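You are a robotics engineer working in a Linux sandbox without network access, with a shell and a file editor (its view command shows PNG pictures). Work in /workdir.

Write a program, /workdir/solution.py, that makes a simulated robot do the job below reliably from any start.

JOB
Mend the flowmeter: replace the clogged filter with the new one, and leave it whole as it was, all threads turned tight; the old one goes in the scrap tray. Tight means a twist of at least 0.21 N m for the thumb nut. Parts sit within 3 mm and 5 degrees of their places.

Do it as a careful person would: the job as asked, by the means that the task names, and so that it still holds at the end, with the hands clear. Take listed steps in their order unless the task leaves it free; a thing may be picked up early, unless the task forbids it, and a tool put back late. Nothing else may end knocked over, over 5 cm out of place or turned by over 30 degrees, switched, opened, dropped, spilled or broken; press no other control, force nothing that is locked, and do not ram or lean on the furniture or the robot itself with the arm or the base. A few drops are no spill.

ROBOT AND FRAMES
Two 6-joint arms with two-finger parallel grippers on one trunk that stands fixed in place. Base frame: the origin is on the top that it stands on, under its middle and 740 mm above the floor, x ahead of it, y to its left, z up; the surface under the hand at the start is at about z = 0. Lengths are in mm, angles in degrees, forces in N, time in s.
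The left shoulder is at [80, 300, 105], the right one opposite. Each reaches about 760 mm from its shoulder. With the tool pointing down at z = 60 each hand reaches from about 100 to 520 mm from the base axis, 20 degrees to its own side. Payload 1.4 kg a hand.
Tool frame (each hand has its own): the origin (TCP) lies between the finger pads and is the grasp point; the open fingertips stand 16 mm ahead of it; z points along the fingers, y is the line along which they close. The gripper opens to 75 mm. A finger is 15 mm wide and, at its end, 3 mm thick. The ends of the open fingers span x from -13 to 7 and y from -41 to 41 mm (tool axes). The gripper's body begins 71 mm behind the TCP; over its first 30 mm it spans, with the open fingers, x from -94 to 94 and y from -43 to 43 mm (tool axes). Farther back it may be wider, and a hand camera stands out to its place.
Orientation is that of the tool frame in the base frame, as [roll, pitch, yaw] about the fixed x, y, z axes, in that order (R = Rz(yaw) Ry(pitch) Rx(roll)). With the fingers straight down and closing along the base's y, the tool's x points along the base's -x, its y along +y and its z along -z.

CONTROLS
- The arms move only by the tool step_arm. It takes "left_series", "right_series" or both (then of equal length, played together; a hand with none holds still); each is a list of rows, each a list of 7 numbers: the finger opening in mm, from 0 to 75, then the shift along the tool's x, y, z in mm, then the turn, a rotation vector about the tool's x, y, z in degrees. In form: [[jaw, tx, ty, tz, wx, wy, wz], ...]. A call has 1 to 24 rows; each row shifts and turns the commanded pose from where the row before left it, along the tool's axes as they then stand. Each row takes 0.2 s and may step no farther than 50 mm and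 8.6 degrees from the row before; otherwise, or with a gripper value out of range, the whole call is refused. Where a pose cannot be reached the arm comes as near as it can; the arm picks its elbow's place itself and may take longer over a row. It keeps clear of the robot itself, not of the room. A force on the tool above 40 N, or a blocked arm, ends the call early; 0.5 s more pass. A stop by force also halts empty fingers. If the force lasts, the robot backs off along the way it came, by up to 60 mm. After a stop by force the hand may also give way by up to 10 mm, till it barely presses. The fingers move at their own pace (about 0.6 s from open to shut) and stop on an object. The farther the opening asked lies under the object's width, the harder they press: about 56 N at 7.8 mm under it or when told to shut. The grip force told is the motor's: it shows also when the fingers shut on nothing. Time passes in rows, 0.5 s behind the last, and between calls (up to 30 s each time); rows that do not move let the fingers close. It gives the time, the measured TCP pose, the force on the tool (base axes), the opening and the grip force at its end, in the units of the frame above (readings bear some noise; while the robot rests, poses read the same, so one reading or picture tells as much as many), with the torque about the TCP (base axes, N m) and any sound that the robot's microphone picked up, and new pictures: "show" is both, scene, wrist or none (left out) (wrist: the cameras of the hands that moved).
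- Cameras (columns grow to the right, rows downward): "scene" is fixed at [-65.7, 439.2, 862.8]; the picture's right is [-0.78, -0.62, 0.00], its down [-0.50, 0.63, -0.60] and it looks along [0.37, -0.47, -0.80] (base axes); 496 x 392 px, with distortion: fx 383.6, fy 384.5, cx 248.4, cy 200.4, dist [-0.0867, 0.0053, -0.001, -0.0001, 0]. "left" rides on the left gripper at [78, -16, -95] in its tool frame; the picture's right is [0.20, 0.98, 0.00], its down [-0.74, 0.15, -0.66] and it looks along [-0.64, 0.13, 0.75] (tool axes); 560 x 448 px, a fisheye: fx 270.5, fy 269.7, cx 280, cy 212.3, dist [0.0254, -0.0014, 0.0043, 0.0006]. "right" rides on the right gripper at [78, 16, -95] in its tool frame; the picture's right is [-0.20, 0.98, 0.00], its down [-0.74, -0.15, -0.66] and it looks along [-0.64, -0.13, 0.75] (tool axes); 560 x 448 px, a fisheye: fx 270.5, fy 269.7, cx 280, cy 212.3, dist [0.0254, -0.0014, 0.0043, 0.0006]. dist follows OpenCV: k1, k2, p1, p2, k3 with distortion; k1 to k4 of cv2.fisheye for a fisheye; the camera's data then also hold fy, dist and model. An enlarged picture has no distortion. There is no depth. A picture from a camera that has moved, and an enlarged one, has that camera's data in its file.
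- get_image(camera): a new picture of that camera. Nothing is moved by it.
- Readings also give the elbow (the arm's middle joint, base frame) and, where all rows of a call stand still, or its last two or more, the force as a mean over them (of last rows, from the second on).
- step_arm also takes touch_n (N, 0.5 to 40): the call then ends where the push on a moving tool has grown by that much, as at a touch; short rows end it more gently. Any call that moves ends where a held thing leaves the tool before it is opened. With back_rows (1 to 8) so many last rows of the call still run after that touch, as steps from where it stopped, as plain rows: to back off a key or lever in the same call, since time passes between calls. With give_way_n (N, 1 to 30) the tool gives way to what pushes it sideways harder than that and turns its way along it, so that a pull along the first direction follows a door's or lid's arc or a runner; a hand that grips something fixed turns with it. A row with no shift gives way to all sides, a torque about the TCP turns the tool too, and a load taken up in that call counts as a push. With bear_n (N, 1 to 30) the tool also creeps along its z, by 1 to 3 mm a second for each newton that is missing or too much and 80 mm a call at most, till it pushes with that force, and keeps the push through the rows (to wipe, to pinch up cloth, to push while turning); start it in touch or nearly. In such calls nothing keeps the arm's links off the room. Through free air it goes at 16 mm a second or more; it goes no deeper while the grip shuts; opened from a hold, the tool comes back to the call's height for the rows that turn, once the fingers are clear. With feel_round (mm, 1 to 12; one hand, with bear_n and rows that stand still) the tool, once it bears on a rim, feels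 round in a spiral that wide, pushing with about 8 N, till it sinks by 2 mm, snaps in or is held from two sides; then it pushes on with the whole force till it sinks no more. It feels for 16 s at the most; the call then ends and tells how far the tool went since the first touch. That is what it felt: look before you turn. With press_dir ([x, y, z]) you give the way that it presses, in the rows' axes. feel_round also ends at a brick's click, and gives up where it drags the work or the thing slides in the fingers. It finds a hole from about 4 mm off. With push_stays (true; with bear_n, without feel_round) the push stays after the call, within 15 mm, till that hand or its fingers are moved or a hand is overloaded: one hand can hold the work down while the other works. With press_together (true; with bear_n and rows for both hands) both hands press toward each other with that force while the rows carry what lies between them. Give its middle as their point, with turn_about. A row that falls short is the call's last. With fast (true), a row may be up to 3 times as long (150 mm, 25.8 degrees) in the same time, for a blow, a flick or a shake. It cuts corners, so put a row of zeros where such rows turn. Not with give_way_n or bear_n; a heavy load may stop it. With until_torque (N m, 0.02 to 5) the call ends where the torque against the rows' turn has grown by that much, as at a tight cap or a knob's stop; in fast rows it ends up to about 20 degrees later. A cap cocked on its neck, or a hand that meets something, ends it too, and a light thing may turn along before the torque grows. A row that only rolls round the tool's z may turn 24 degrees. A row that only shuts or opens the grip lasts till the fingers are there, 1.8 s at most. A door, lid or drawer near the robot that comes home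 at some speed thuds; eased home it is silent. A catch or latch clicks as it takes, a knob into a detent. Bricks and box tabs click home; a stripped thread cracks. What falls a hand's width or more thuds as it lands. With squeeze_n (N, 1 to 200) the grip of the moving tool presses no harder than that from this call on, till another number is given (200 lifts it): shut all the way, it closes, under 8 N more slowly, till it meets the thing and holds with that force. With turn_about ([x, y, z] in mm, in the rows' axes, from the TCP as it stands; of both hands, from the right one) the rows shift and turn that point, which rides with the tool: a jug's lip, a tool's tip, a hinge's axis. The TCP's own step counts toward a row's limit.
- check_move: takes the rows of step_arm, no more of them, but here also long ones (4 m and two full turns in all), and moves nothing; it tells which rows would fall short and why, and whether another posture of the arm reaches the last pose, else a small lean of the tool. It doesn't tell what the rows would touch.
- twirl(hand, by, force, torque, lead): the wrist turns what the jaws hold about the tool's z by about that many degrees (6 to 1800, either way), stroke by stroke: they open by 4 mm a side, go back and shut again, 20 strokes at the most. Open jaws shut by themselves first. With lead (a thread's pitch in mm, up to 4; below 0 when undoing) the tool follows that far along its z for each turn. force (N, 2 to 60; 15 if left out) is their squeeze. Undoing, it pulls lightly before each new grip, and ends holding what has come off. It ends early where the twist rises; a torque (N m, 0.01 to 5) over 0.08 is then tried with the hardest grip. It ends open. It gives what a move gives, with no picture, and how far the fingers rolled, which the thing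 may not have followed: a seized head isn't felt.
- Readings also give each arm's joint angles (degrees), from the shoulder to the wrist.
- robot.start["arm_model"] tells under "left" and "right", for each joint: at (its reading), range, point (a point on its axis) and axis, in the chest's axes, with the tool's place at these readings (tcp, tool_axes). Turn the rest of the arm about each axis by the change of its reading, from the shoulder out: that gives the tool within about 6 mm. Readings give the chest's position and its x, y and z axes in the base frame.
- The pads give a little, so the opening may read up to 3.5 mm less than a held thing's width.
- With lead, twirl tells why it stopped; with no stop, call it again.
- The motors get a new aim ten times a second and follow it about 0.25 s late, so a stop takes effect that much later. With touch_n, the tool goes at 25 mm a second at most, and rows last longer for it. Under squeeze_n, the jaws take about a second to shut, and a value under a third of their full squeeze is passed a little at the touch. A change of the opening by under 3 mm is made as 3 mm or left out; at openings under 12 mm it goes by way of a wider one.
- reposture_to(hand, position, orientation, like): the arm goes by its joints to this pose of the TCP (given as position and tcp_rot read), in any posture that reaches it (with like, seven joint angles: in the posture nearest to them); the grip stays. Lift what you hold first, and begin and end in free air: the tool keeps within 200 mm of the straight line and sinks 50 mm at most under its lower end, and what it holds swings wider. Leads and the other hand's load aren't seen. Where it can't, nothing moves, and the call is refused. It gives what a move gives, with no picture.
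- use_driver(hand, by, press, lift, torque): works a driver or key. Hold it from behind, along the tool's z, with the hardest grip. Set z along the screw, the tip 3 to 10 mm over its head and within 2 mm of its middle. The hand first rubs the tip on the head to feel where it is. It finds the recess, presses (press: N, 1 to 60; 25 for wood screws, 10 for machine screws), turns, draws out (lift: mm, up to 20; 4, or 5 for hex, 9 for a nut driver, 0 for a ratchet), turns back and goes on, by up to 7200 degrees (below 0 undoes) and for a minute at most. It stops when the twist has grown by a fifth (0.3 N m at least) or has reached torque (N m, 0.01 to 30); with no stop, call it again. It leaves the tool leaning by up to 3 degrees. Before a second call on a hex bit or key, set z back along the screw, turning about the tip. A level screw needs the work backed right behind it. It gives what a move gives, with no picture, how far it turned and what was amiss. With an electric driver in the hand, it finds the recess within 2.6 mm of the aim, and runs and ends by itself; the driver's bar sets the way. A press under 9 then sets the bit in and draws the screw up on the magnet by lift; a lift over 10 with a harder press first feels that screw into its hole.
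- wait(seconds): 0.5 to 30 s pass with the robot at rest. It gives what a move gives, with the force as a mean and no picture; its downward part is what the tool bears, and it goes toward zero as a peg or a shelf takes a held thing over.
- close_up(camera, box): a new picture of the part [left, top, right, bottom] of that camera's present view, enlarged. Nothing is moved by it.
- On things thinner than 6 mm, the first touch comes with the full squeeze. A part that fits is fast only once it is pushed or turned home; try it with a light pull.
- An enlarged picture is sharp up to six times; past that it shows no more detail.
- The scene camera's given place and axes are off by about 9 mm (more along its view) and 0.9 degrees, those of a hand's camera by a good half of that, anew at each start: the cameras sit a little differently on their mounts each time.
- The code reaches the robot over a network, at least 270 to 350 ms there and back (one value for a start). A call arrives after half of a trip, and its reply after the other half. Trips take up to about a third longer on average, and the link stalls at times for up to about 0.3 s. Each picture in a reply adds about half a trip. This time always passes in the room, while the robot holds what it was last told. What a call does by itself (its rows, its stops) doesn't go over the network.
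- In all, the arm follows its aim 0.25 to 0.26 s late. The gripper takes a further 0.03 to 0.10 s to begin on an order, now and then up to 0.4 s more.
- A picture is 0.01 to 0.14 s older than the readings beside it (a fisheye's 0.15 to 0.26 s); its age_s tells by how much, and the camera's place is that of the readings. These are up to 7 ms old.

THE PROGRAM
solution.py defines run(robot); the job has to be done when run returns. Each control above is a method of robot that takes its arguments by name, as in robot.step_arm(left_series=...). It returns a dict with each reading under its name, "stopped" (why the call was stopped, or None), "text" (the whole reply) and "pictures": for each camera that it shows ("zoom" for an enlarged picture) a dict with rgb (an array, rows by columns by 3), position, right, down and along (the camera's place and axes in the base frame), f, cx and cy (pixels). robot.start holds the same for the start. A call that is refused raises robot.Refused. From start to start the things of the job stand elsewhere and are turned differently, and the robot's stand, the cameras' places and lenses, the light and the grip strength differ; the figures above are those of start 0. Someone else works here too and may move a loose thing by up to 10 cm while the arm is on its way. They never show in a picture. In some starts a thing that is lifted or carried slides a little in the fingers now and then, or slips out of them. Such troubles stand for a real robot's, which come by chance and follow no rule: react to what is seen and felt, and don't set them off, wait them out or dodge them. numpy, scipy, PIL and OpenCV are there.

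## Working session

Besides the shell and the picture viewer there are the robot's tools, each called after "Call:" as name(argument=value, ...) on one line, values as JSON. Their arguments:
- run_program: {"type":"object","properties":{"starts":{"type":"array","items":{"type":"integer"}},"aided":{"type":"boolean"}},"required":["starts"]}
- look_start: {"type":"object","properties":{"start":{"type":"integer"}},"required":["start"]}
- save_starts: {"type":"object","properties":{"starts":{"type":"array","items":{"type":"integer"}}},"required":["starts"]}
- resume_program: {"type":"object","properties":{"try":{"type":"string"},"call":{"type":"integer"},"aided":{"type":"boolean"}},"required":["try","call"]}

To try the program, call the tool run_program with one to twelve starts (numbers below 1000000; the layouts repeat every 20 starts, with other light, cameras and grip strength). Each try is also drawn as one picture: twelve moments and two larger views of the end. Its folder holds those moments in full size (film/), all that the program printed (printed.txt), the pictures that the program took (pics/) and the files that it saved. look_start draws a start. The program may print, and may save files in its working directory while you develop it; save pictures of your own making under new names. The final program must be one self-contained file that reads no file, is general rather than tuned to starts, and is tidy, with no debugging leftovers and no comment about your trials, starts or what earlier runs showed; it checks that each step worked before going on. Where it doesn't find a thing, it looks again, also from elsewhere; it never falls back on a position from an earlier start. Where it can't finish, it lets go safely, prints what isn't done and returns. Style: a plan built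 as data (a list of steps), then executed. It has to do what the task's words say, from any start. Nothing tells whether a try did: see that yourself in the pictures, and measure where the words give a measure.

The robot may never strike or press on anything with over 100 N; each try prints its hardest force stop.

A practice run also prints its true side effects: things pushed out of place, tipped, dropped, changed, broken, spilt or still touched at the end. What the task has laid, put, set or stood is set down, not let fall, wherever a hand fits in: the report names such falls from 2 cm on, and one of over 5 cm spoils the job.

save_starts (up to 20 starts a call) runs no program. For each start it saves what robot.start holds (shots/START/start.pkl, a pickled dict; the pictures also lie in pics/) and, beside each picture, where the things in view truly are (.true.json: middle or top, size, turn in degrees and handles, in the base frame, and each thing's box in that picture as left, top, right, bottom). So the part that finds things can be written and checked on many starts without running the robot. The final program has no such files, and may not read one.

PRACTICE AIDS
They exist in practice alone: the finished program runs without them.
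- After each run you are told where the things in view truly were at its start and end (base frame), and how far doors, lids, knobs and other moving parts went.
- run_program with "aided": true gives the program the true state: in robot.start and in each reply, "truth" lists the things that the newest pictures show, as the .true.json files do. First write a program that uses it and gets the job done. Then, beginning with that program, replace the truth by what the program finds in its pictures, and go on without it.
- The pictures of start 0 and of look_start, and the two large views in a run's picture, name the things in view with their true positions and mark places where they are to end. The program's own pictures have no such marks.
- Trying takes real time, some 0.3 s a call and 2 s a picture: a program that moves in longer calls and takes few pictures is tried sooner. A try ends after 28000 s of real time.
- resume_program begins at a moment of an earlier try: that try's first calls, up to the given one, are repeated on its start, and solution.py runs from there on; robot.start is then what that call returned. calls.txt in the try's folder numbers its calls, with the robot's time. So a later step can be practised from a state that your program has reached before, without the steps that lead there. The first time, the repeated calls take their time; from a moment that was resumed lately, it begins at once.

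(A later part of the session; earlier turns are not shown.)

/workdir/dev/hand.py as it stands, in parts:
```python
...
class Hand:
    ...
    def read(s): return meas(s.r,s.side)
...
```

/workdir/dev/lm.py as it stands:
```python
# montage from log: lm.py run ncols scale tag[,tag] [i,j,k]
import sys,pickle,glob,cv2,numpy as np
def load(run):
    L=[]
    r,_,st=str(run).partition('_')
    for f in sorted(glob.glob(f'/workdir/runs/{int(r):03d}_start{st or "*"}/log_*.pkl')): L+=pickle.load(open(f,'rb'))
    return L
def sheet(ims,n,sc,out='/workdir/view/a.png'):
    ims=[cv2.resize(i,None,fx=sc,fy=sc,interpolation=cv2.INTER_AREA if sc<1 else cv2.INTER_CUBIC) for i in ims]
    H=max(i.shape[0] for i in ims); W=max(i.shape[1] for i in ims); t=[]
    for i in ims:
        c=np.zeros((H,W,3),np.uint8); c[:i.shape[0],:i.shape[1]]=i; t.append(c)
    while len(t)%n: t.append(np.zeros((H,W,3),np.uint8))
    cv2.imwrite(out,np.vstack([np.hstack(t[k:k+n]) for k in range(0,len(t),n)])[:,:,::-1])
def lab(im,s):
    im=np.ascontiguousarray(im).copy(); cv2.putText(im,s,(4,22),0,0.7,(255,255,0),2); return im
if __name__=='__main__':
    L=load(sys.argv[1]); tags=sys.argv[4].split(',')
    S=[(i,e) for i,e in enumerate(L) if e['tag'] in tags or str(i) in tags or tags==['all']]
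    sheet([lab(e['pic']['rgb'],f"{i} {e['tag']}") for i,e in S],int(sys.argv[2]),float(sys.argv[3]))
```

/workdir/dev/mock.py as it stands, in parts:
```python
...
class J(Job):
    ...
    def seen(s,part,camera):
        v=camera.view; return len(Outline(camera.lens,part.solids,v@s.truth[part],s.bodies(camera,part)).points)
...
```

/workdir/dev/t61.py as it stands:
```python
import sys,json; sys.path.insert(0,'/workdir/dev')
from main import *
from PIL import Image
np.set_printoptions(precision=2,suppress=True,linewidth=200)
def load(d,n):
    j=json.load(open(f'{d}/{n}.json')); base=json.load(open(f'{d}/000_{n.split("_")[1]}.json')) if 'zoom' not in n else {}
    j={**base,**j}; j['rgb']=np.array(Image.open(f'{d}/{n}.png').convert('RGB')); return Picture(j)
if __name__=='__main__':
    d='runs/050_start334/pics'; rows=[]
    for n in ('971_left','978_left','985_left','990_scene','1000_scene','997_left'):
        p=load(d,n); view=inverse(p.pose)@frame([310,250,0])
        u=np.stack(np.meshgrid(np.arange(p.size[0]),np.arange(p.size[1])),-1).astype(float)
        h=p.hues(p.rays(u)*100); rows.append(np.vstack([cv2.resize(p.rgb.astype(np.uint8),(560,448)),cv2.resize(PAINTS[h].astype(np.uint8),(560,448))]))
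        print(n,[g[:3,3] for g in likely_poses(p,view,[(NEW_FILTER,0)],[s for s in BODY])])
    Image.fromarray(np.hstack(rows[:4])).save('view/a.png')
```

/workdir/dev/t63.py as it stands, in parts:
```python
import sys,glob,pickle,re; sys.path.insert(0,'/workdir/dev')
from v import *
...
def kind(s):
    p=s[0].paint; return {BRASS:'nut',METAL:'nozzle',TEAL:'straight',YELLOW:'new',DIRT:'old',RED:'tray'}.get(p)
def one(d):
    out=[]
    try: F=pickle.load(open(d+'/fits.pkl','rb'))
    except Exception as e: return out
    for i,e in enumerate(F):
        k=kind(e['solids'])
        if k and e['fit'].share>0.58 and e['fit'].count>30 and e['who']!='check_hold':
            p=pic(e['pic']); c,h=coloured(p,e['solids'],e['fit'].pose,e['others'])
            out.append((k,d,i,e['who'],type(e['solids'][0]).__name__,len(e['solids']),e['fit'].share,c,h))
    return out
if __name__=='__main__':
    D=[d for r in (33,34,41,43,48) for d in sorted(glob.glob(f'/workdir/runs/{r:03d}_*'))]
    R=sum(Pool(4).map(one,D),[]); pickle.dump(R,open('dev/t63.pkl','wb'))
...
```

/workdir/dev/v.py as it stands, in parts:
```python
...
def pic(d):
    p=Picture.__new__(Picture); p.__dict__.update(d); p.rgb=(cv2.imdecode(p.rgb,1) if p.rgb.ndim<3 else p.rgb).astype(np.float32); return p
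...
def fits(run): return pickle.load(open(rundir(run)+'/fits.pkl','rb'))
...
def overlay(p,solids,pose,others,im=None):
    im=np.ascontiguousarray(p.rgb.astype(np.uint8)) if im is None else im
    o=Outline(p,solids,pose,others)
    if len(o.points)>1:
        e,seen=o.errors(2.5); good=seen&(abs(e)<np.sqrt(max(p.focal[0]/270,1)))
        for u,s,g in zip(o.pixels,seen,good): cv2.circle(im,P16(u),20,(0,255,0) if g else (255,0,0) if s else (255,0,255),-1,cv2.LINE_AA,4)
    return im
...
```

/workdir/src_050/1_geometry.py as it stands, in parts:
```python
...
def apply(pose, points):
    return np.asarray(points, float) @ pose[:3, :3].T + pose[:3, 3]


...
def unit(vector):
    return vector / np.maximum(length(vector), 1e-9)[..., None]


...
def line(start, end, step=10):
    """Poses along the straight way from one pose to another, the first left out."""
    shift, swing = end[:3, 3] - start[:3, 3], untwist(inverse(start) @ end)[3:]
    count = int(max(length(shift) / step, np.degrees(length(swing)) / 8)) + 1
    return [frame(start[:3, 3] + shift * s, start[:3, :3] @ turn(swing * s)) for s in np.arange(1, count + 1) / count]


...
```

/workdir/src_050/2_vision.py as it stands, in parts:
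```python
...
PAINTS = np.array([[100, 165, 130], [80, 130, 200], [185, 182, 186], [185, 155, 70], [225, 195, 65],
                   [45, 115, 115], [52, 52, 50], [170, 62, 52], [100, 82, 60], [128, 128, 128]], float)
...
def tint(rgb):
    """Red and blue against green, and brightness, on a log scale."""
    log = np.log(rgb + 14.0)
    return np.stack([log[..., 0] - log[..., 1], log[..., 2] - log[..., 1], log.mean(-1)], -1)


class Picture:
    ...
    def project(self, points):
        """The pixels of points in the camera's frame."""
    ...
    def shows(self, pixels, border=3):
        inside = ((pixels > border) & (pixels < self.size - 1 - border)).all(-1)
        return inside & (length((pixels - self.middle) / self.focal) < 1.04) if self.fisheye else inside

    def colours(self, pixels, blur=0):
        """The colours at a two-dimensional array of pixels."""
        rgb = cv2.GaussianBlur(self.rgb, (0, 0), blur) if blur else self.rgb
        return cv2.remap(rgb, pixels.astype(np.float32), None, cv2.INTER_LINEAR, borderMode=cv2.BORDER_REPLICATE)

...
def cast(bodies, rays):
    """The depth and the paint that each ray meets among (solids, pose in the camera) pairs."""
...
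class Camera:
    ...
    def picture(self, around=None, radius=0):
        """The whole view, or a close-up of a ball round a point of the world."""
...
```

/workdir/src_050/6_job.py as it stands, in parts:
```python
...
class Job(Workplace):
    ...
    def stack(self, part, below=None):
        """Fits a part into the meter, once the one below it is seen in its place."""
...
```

View /workdir/view/a.png

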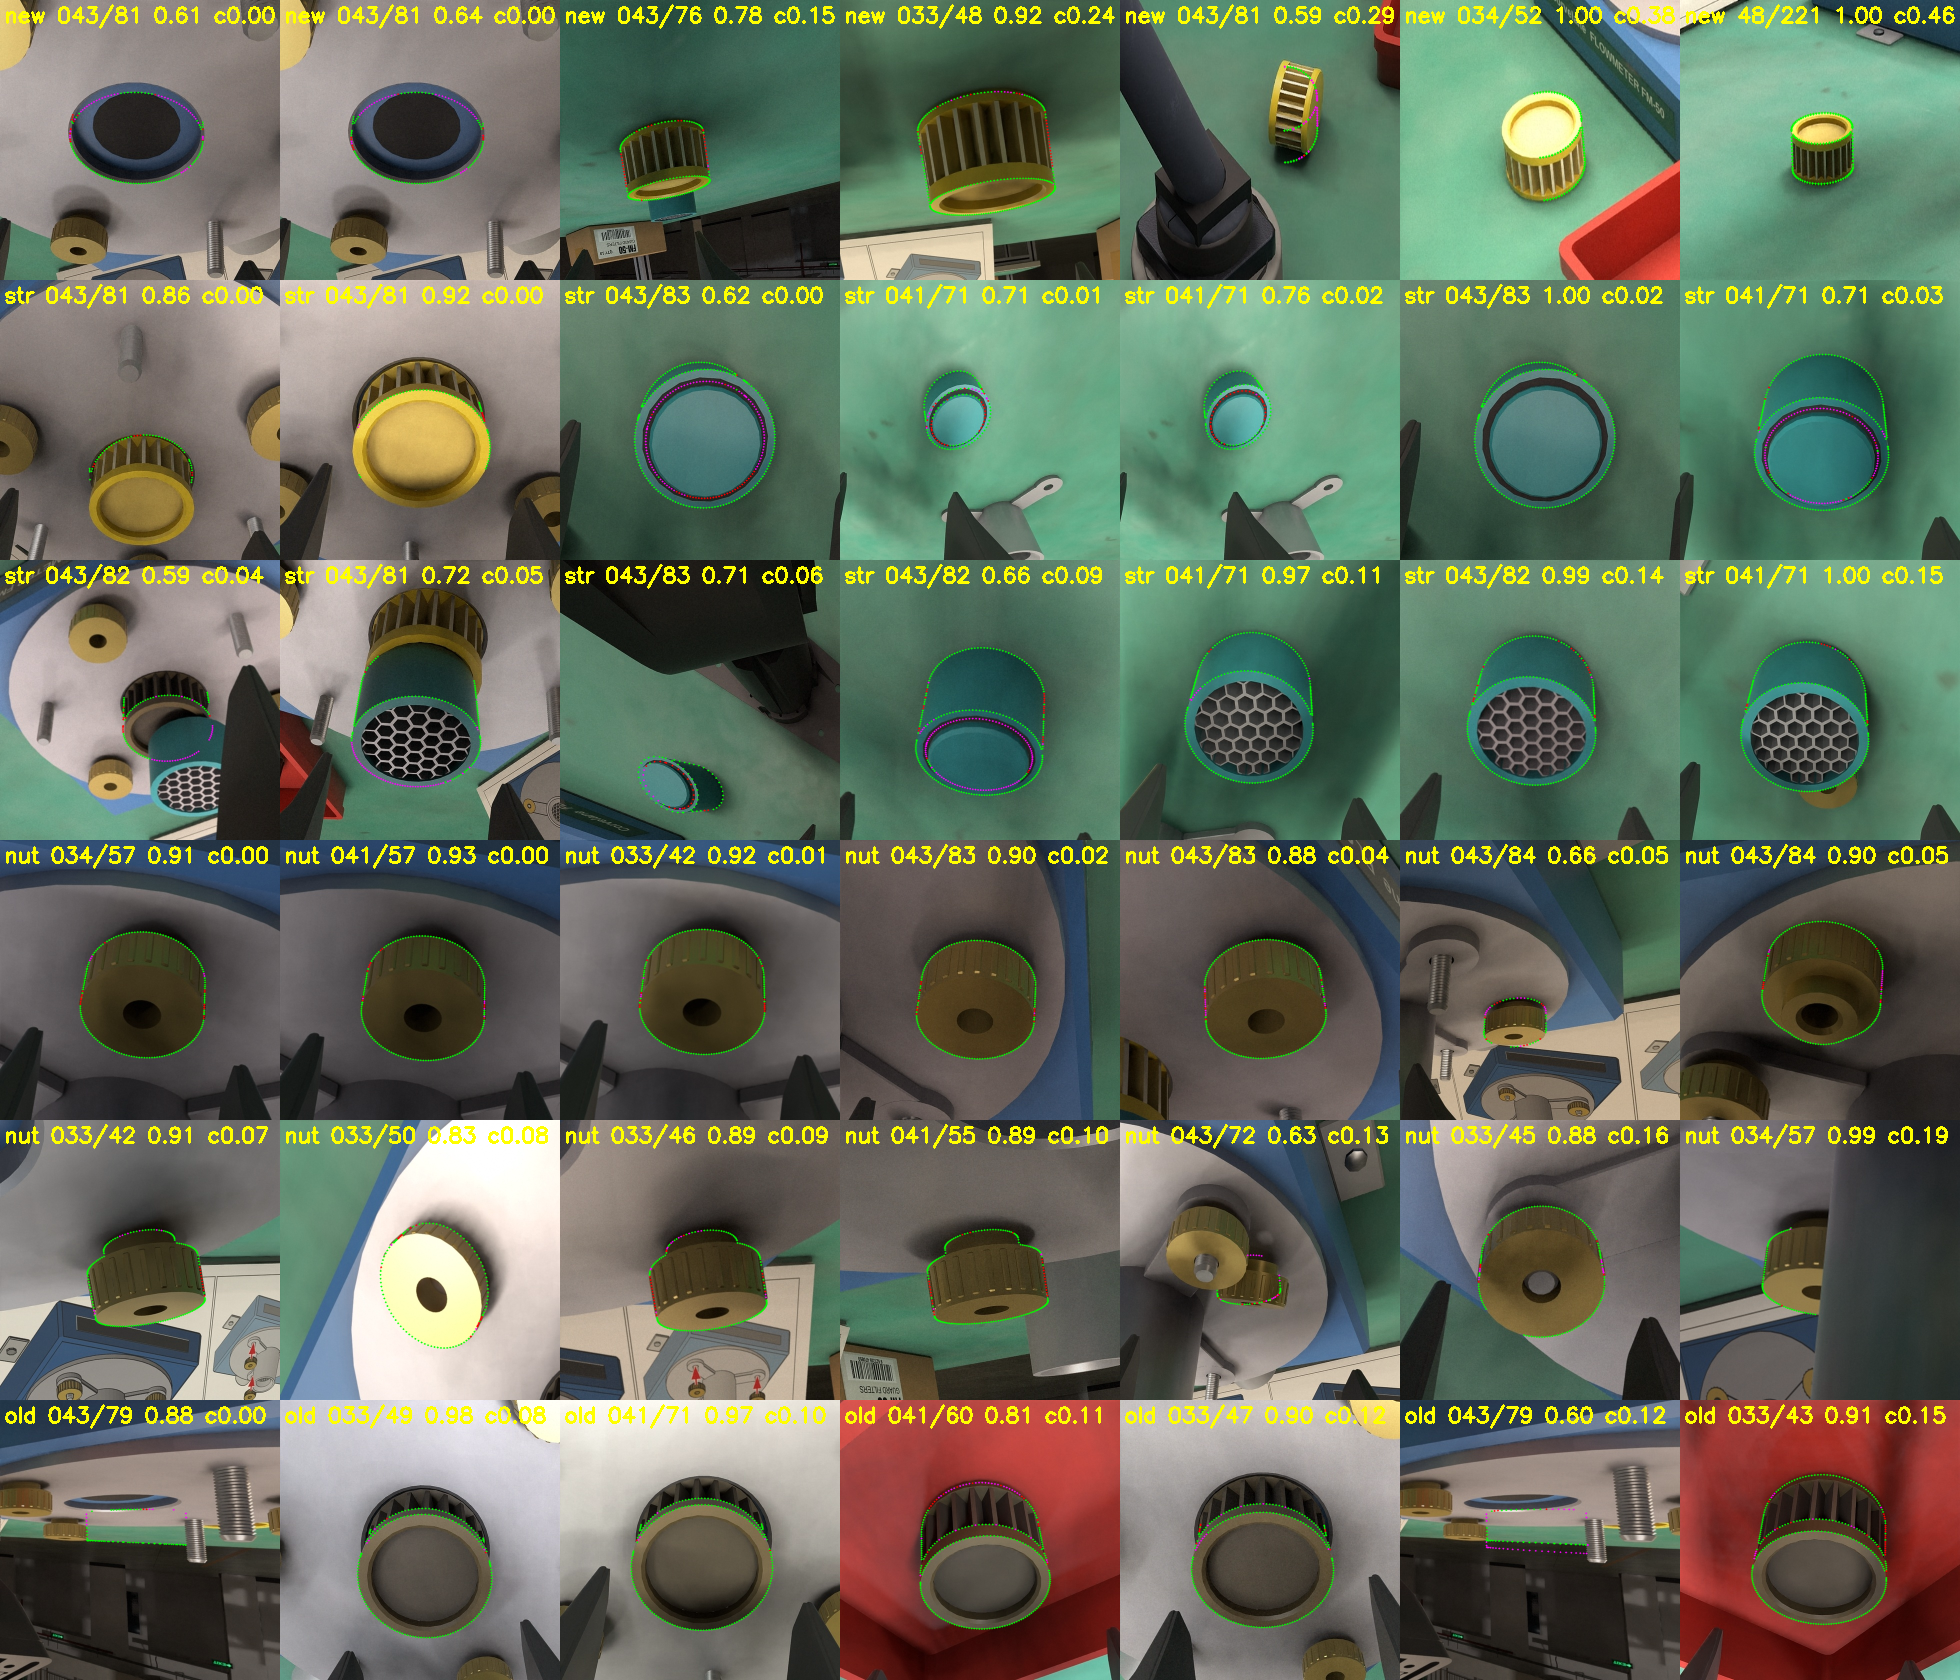

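```bash
cd /workdir && cat > dev/t65.py <<'EOF'
import sys,glob,pickle,re; sys.path.insert(0,'/workdir/dev')
from v import *
from t63 import kind
from multiprocessing import Pool
def surface(picture,solids,pose,others):
    corners=np.vstack([s.corners for s in solids])
    rays=unit(apply(pose,np.linspace(corners.mean(0),corners,6)[1:-1].reshape(-1,3)))
    pixels=picture.project(rays)
    shown=(cast([(solids,pose)],rays)[0]<cast(others,rays)[0])&picture.shows(pixels)
    return np.median(tint(picture.colours(pixels[None]))[0,shown],0) if shown.any() else np.full(3,np.nan)
def one(d):
    out=[]
    try: F=pickle.load(open(d+'/fits.pkl','rb'))
    except Exception as e: return out
    for i,e in enumerate(F):
        k=kind(e['solids'])
        if k and e['fit'].share>0.58 and e['fit'].count>30 and e['who']!='check_hold':
            p=pic(e['pic']); out.append((k,d,i,e['fit'].share,surface(p,e['solids'],e['fit'].pose,e['others'])))
    return out
if __name__=='__main__':
    D=[d for r in (25,32,33,34,41,43,48) for d in sorted(glob.glob(f'/workdir/runs/{r:03d}_*'))]
    R=sum(Pool(2).map(one,D),[]); pickle.dump(R,open('dev/t65.pkl','wb'))
    im=np.full((1000,1200,3),255,np.uint8); col=dict(nut=(200,120,0),nozzle=(120,120,120),straight=(0,170,170),new=(230,0,230),old=(0,0,0),tray=(255,0,0))
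    P=lambda r,b:(int(600+r*450),int(300-b*450))
    for x in np.arange(-1.2,1.3,0.2): cv2.line(im,P(x,-2),P(x,2),(220,220,220)); cv2.line(im,P(-2,x),P(2,x),(220,220,220)); cv2.putText(im,'%.1f'%x,P(x,0.6),0,0.4,(0,0,0)); cv2.putText(im,'%.1f'%x,P(-1.3,x),0,0.4,(0,0,0))
    for k in col:
        c=np.array([r[4] for r in R if r[0]==k]); c=c[~np.isnan(c[:,0])]; print(k,len(c),'red',np.percentile(c[:,0],[0,1,5,50,95,99,100]),'blue',np.percentile(c[:,1],[0,1,5,50,95,99,100]))
        for r,b,_ in c: cv2.circle(im,P(r,b),2,col[k],-1)
    cv2.imwrite('view/a.png',im[...,::-1]); print(tint(PAINTS))
EOF
time python3 dev/t65.py
```

```text
nut 5121 red [-0.17  0.    0.05  0.16  0.21  0.22  0.23] blue [-0.97 -0.64 -0.59 -0.52 -0.33 -0.15  0.21]
nozzle 793 red [-0.16 -0.1  -0.05  0.04  0.09  0.1   0.1 ] blue [-0.13 -0.11 -0.09 -0.02  0.02  0.04  0.05]
straight 693 red [-0.78 -0.76 -0.7   0.02  0.08  0.16  0.18] blue [-0.74 -0.59 -0.07 -0.03  0.03  0.07  0.24]
new 386 red [-0.    0.    0.03  0.14  0.2   0.22  0.23] blue [-0.7  -0.68 -0.66 -0.6  -0.43 -0.02 -0.02]
old 382 red [-0.3  -0.21  0.04  0.11  0.22  0.52  0.57] blue [-0.39 -0.38 -0.28 -0.17 -0.1  -0.08 -0.05]
tray 427 red [-0.39 -0.38  0.57  0.87  1.03  1.23  1.35] blue [-0.3  -0.24 -0.19 -0.13 -0.06 -0.05 -0.04]
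[[-0.45 -0.22  4.96]
 [-0.43  0.4   4.96]
 [ 0.02  0.02  5.29]
 [ 0.16 -0.7   4.95]
 [ 0.13 -0.97  5.06]
 [-0.78  0.    4.6 ]
 [ 0.   -0.03  4.18]
 [ 0.88 -0.14  4.58]
 [ 0.17 -0.26  4.53]
 [ 0.    0.    4.96]]
real	0m23.287s
user	0m41.142s
sys	0m1.299s
```

View /workdir/view/a.png

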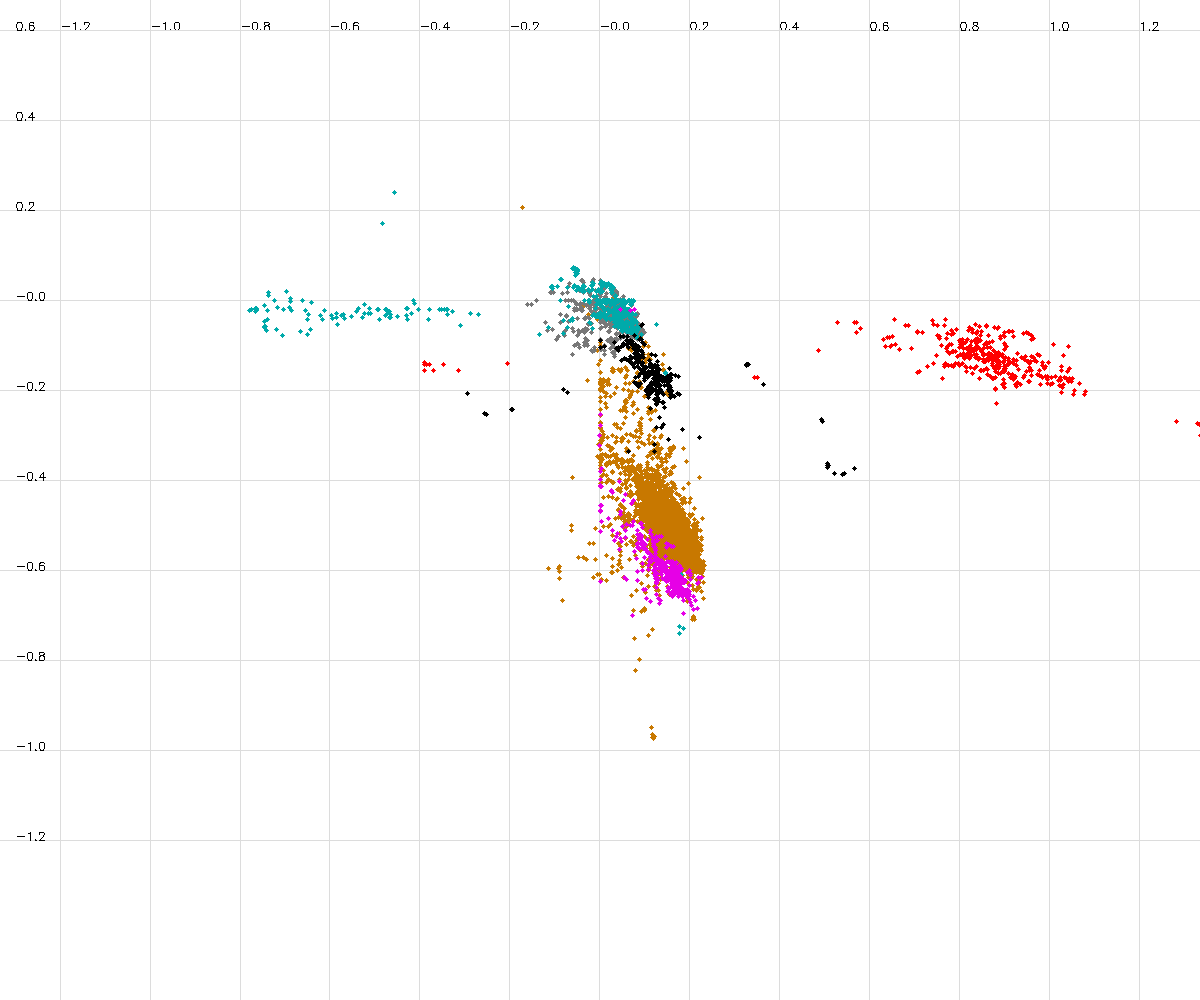

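```bash
cd /workdir && sed -e 's/return np.median(tint(picture.colours(pixels\[None\]))\[0,shown\],0) if shown.any() else np.full(3,np.nan)/return np.percentile(tint(picture.colours(pixels[None]))[0,shown]@[-0.5,-1,0],[50,70,80]) if shown.any() else np.full(3,np.nan)/' -e 's/if k and e/if k in ("new","old","straight") and e/' dev/t65.py | sed '/^    im=np.full/,$d' > dev/t66.py && cat >> dev/t66.py <<'EOF'
    for k in ('new','old','straight'):
        c=np.array([r[4] for r in R if r[0]==k]); c=c[~np.isnan(c[:,0])]
        for j in range(3): print(k,j,len(c),np.sort(c[:,j])[:14] if k=='new' else np.sort(c[:,j])[-14:])
    ims=[]
    for k,sg in (('new',1),('old',-1),('straight',-1)):
        L=sorted([r for r in R if r[0]==k and not np.isnan(r[4][0])],key=lambda r:sg*r[4][1]); seen=set(); U=[]
        for r in L:
            key=(r[1],r[2]//25)
            if key not in seen: seen.add(key); U.append(r)
        for r in U[:7]:
            e=pickle.load(open(r[1]+'/fits.pkl','rb'))[r[2]]; im=cv2.resize(overlay(pic(e['pic']),e['solids'],e['fit'].pose,e['others']),(280,280))
            ims.append(lab(im,'%s %s y%.2f'%(k[:3],r[1][-11:].replace('_start','/'),r[4][1])))
    sheet(ims,7,1)
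EOF
python3 dev/t66.py
```

```text
new 0 386 [-0.02 -0.02 -0.02 -0.02 -0.01 -0.01  0.25  0.28  0.3   0.32  0.37  0.38  0.38  0.4 ]
new 1 386 [-0.02 -0.02 -0.02 -0.02  0.    0.16  0.31  0.32  0.32  0.35  0.39  0.4   0.42  0.42]
new 2 386 [0.   0.   0.   0.   0.   0.32 0.35 0.36 0.4  0.4  0.4  0.43 0.43 0.43]
old 0 382 [0.21 0.22 0.22 0.24 0.27 0.29 0.31 0.31 0.35 0.35 0.36 0.36 0.36 0.38]
old 1 382 [0.27 0.29 0.31 0.33 0.33 0.34 0.34 0.36 0.37 0.37 0.39 0.39 0.44 0.44]
old 2 382 [0.3  0.32 0.33 0.34 0.35 0.38 0.39 0.39 0.39 0.39 0.42 0.42 0.45 0.45]
straight 0 693 [0.42 0.42 0.42 0.43 0.43 0.43 0.5  0.52 0.52 0.52 0.52 0.62 0.64 0.64]
straight 1 693 [0.44 0.44 0.45 0.45 0.45 0.45 0.53 0.53 0.53 0.58 0.73 0.77 0.79 0.91]
straight 2 693 [0.47 0.47 0.47 0.47 0.47 0.47 0.54 0.55 0.55 0.73 0.83 0.83 0.9  0.97]
```

View /workdir/view/a.png

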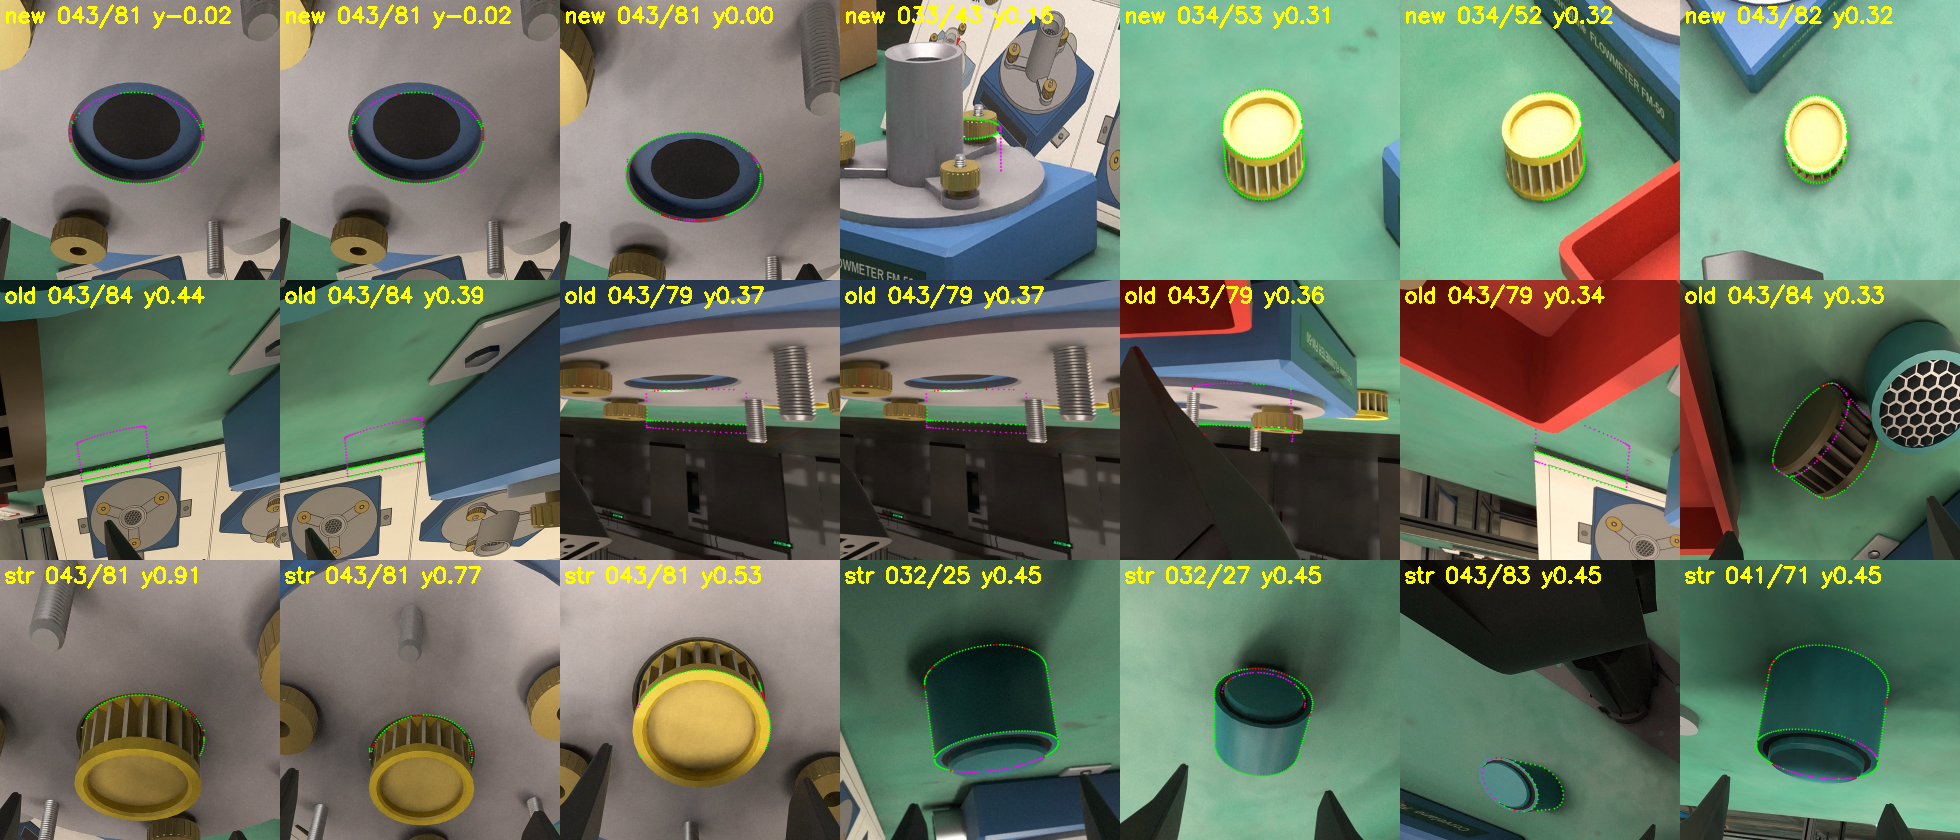

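```bash
cd /workdir && python3 - <<'EOF'
s=open('dev/t66.py').read()
s=s.replace("return np.percentile(tint(picture.colours(pixels[None]))[0,shown]@[-0.5,-1,0],[50,70,80])","r,b,l=tint(picture.colours(pixels[None]))[0,shown].T; return np.percentile(-b-abs(r)/2+0.15*(l-4.5),[50,60,70])")
open('dev/t66.py','w').write(s)
EOF
python3 dev/t66.py; cat > dev/t67.py <<'EOF'
import sys; sys.path.insert(0,'/workdir/dev')
from t61 import *
import glob
# the old filter in the tray of 334, and elsewhere: yellowness of the middle of close-ups
for n in ('954_zoom','951_zoom','047_zoom','977_zoom'):
    p=load('runs/050_start334/pics',n); c={'954_zoom':(275,330),'977_zoom':(265,470)}.get(n,p.size//2); u=np.stack(np.meshgrid(np.arange(-60,60,6),np.arange(-60,60,6)),-1)+np.array(c)
    r,b,l=tint(p.colours(u)).reshape(-1,3).T; print(n,np.percentile(-b-abs(r)/2+0.15*(l-4.5),[50,60,70]))
EOF
python3 dev/t67.py
```

```text
new 0 386 [-0.11 -0.11 -0.11 -0.11 -0.11  0.05  0.4   0.41  0.42  0.45  0.45  0.47  0.49  0.51]
new 1 386 [-0.11 -0.11 -0.11 -0.11 -0.11  0.08  0.43  0.44  0.45  0.45  0.46  0.48  0.52  0.52]
new 2 386 [-0.1  -0.1  -0.1  -0.1  -0.1   0.18  0.45  0.45  0.45  0.47  0.5   0.51  0.52  0.53]
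old 0 382 [0.15 0.15 0.15 0.15 0.15 0.16 0.16 0.16 0.16 0.16 0.17 0.2  0.21 0.22]
old 1 382 [0.16 0.16 0.16 0.16 0.17 0.17 0.17 0.17 0.18 0.18 0.2  0.21 0.21 0.23]
old 2 382 [0.16 0.17 0.17 0.17 0.17 0.18 0.19 0.19 0.19 0.19 0.22 0.22 0.23 0.25]
straight 0 693 [0.03 0.03 0.03 0.03 0.03 0.03 0.42 0.45 0.54 0.54 0.57 0.57 0.59 0.62]
straight 1 693 [0.07 0.07 0.07 0.07 0.07 0.07 0.45 0.55 0.55 0.57 0.63 0.67 0.69 0.77]
straight 2 693 [0.13 0.13 0.13 0.13 0.13 0.13 0.51 0.56 0.56 0.63 0.68 0.71 0.73 0.87]
954_zoom [0.13 0.13 0.14]
951_zoom [-0.35 -0.28  0.04]
047_zoom [0.67 0.69 0.91]
977_zoom [0.6  0.61 0.63]
```

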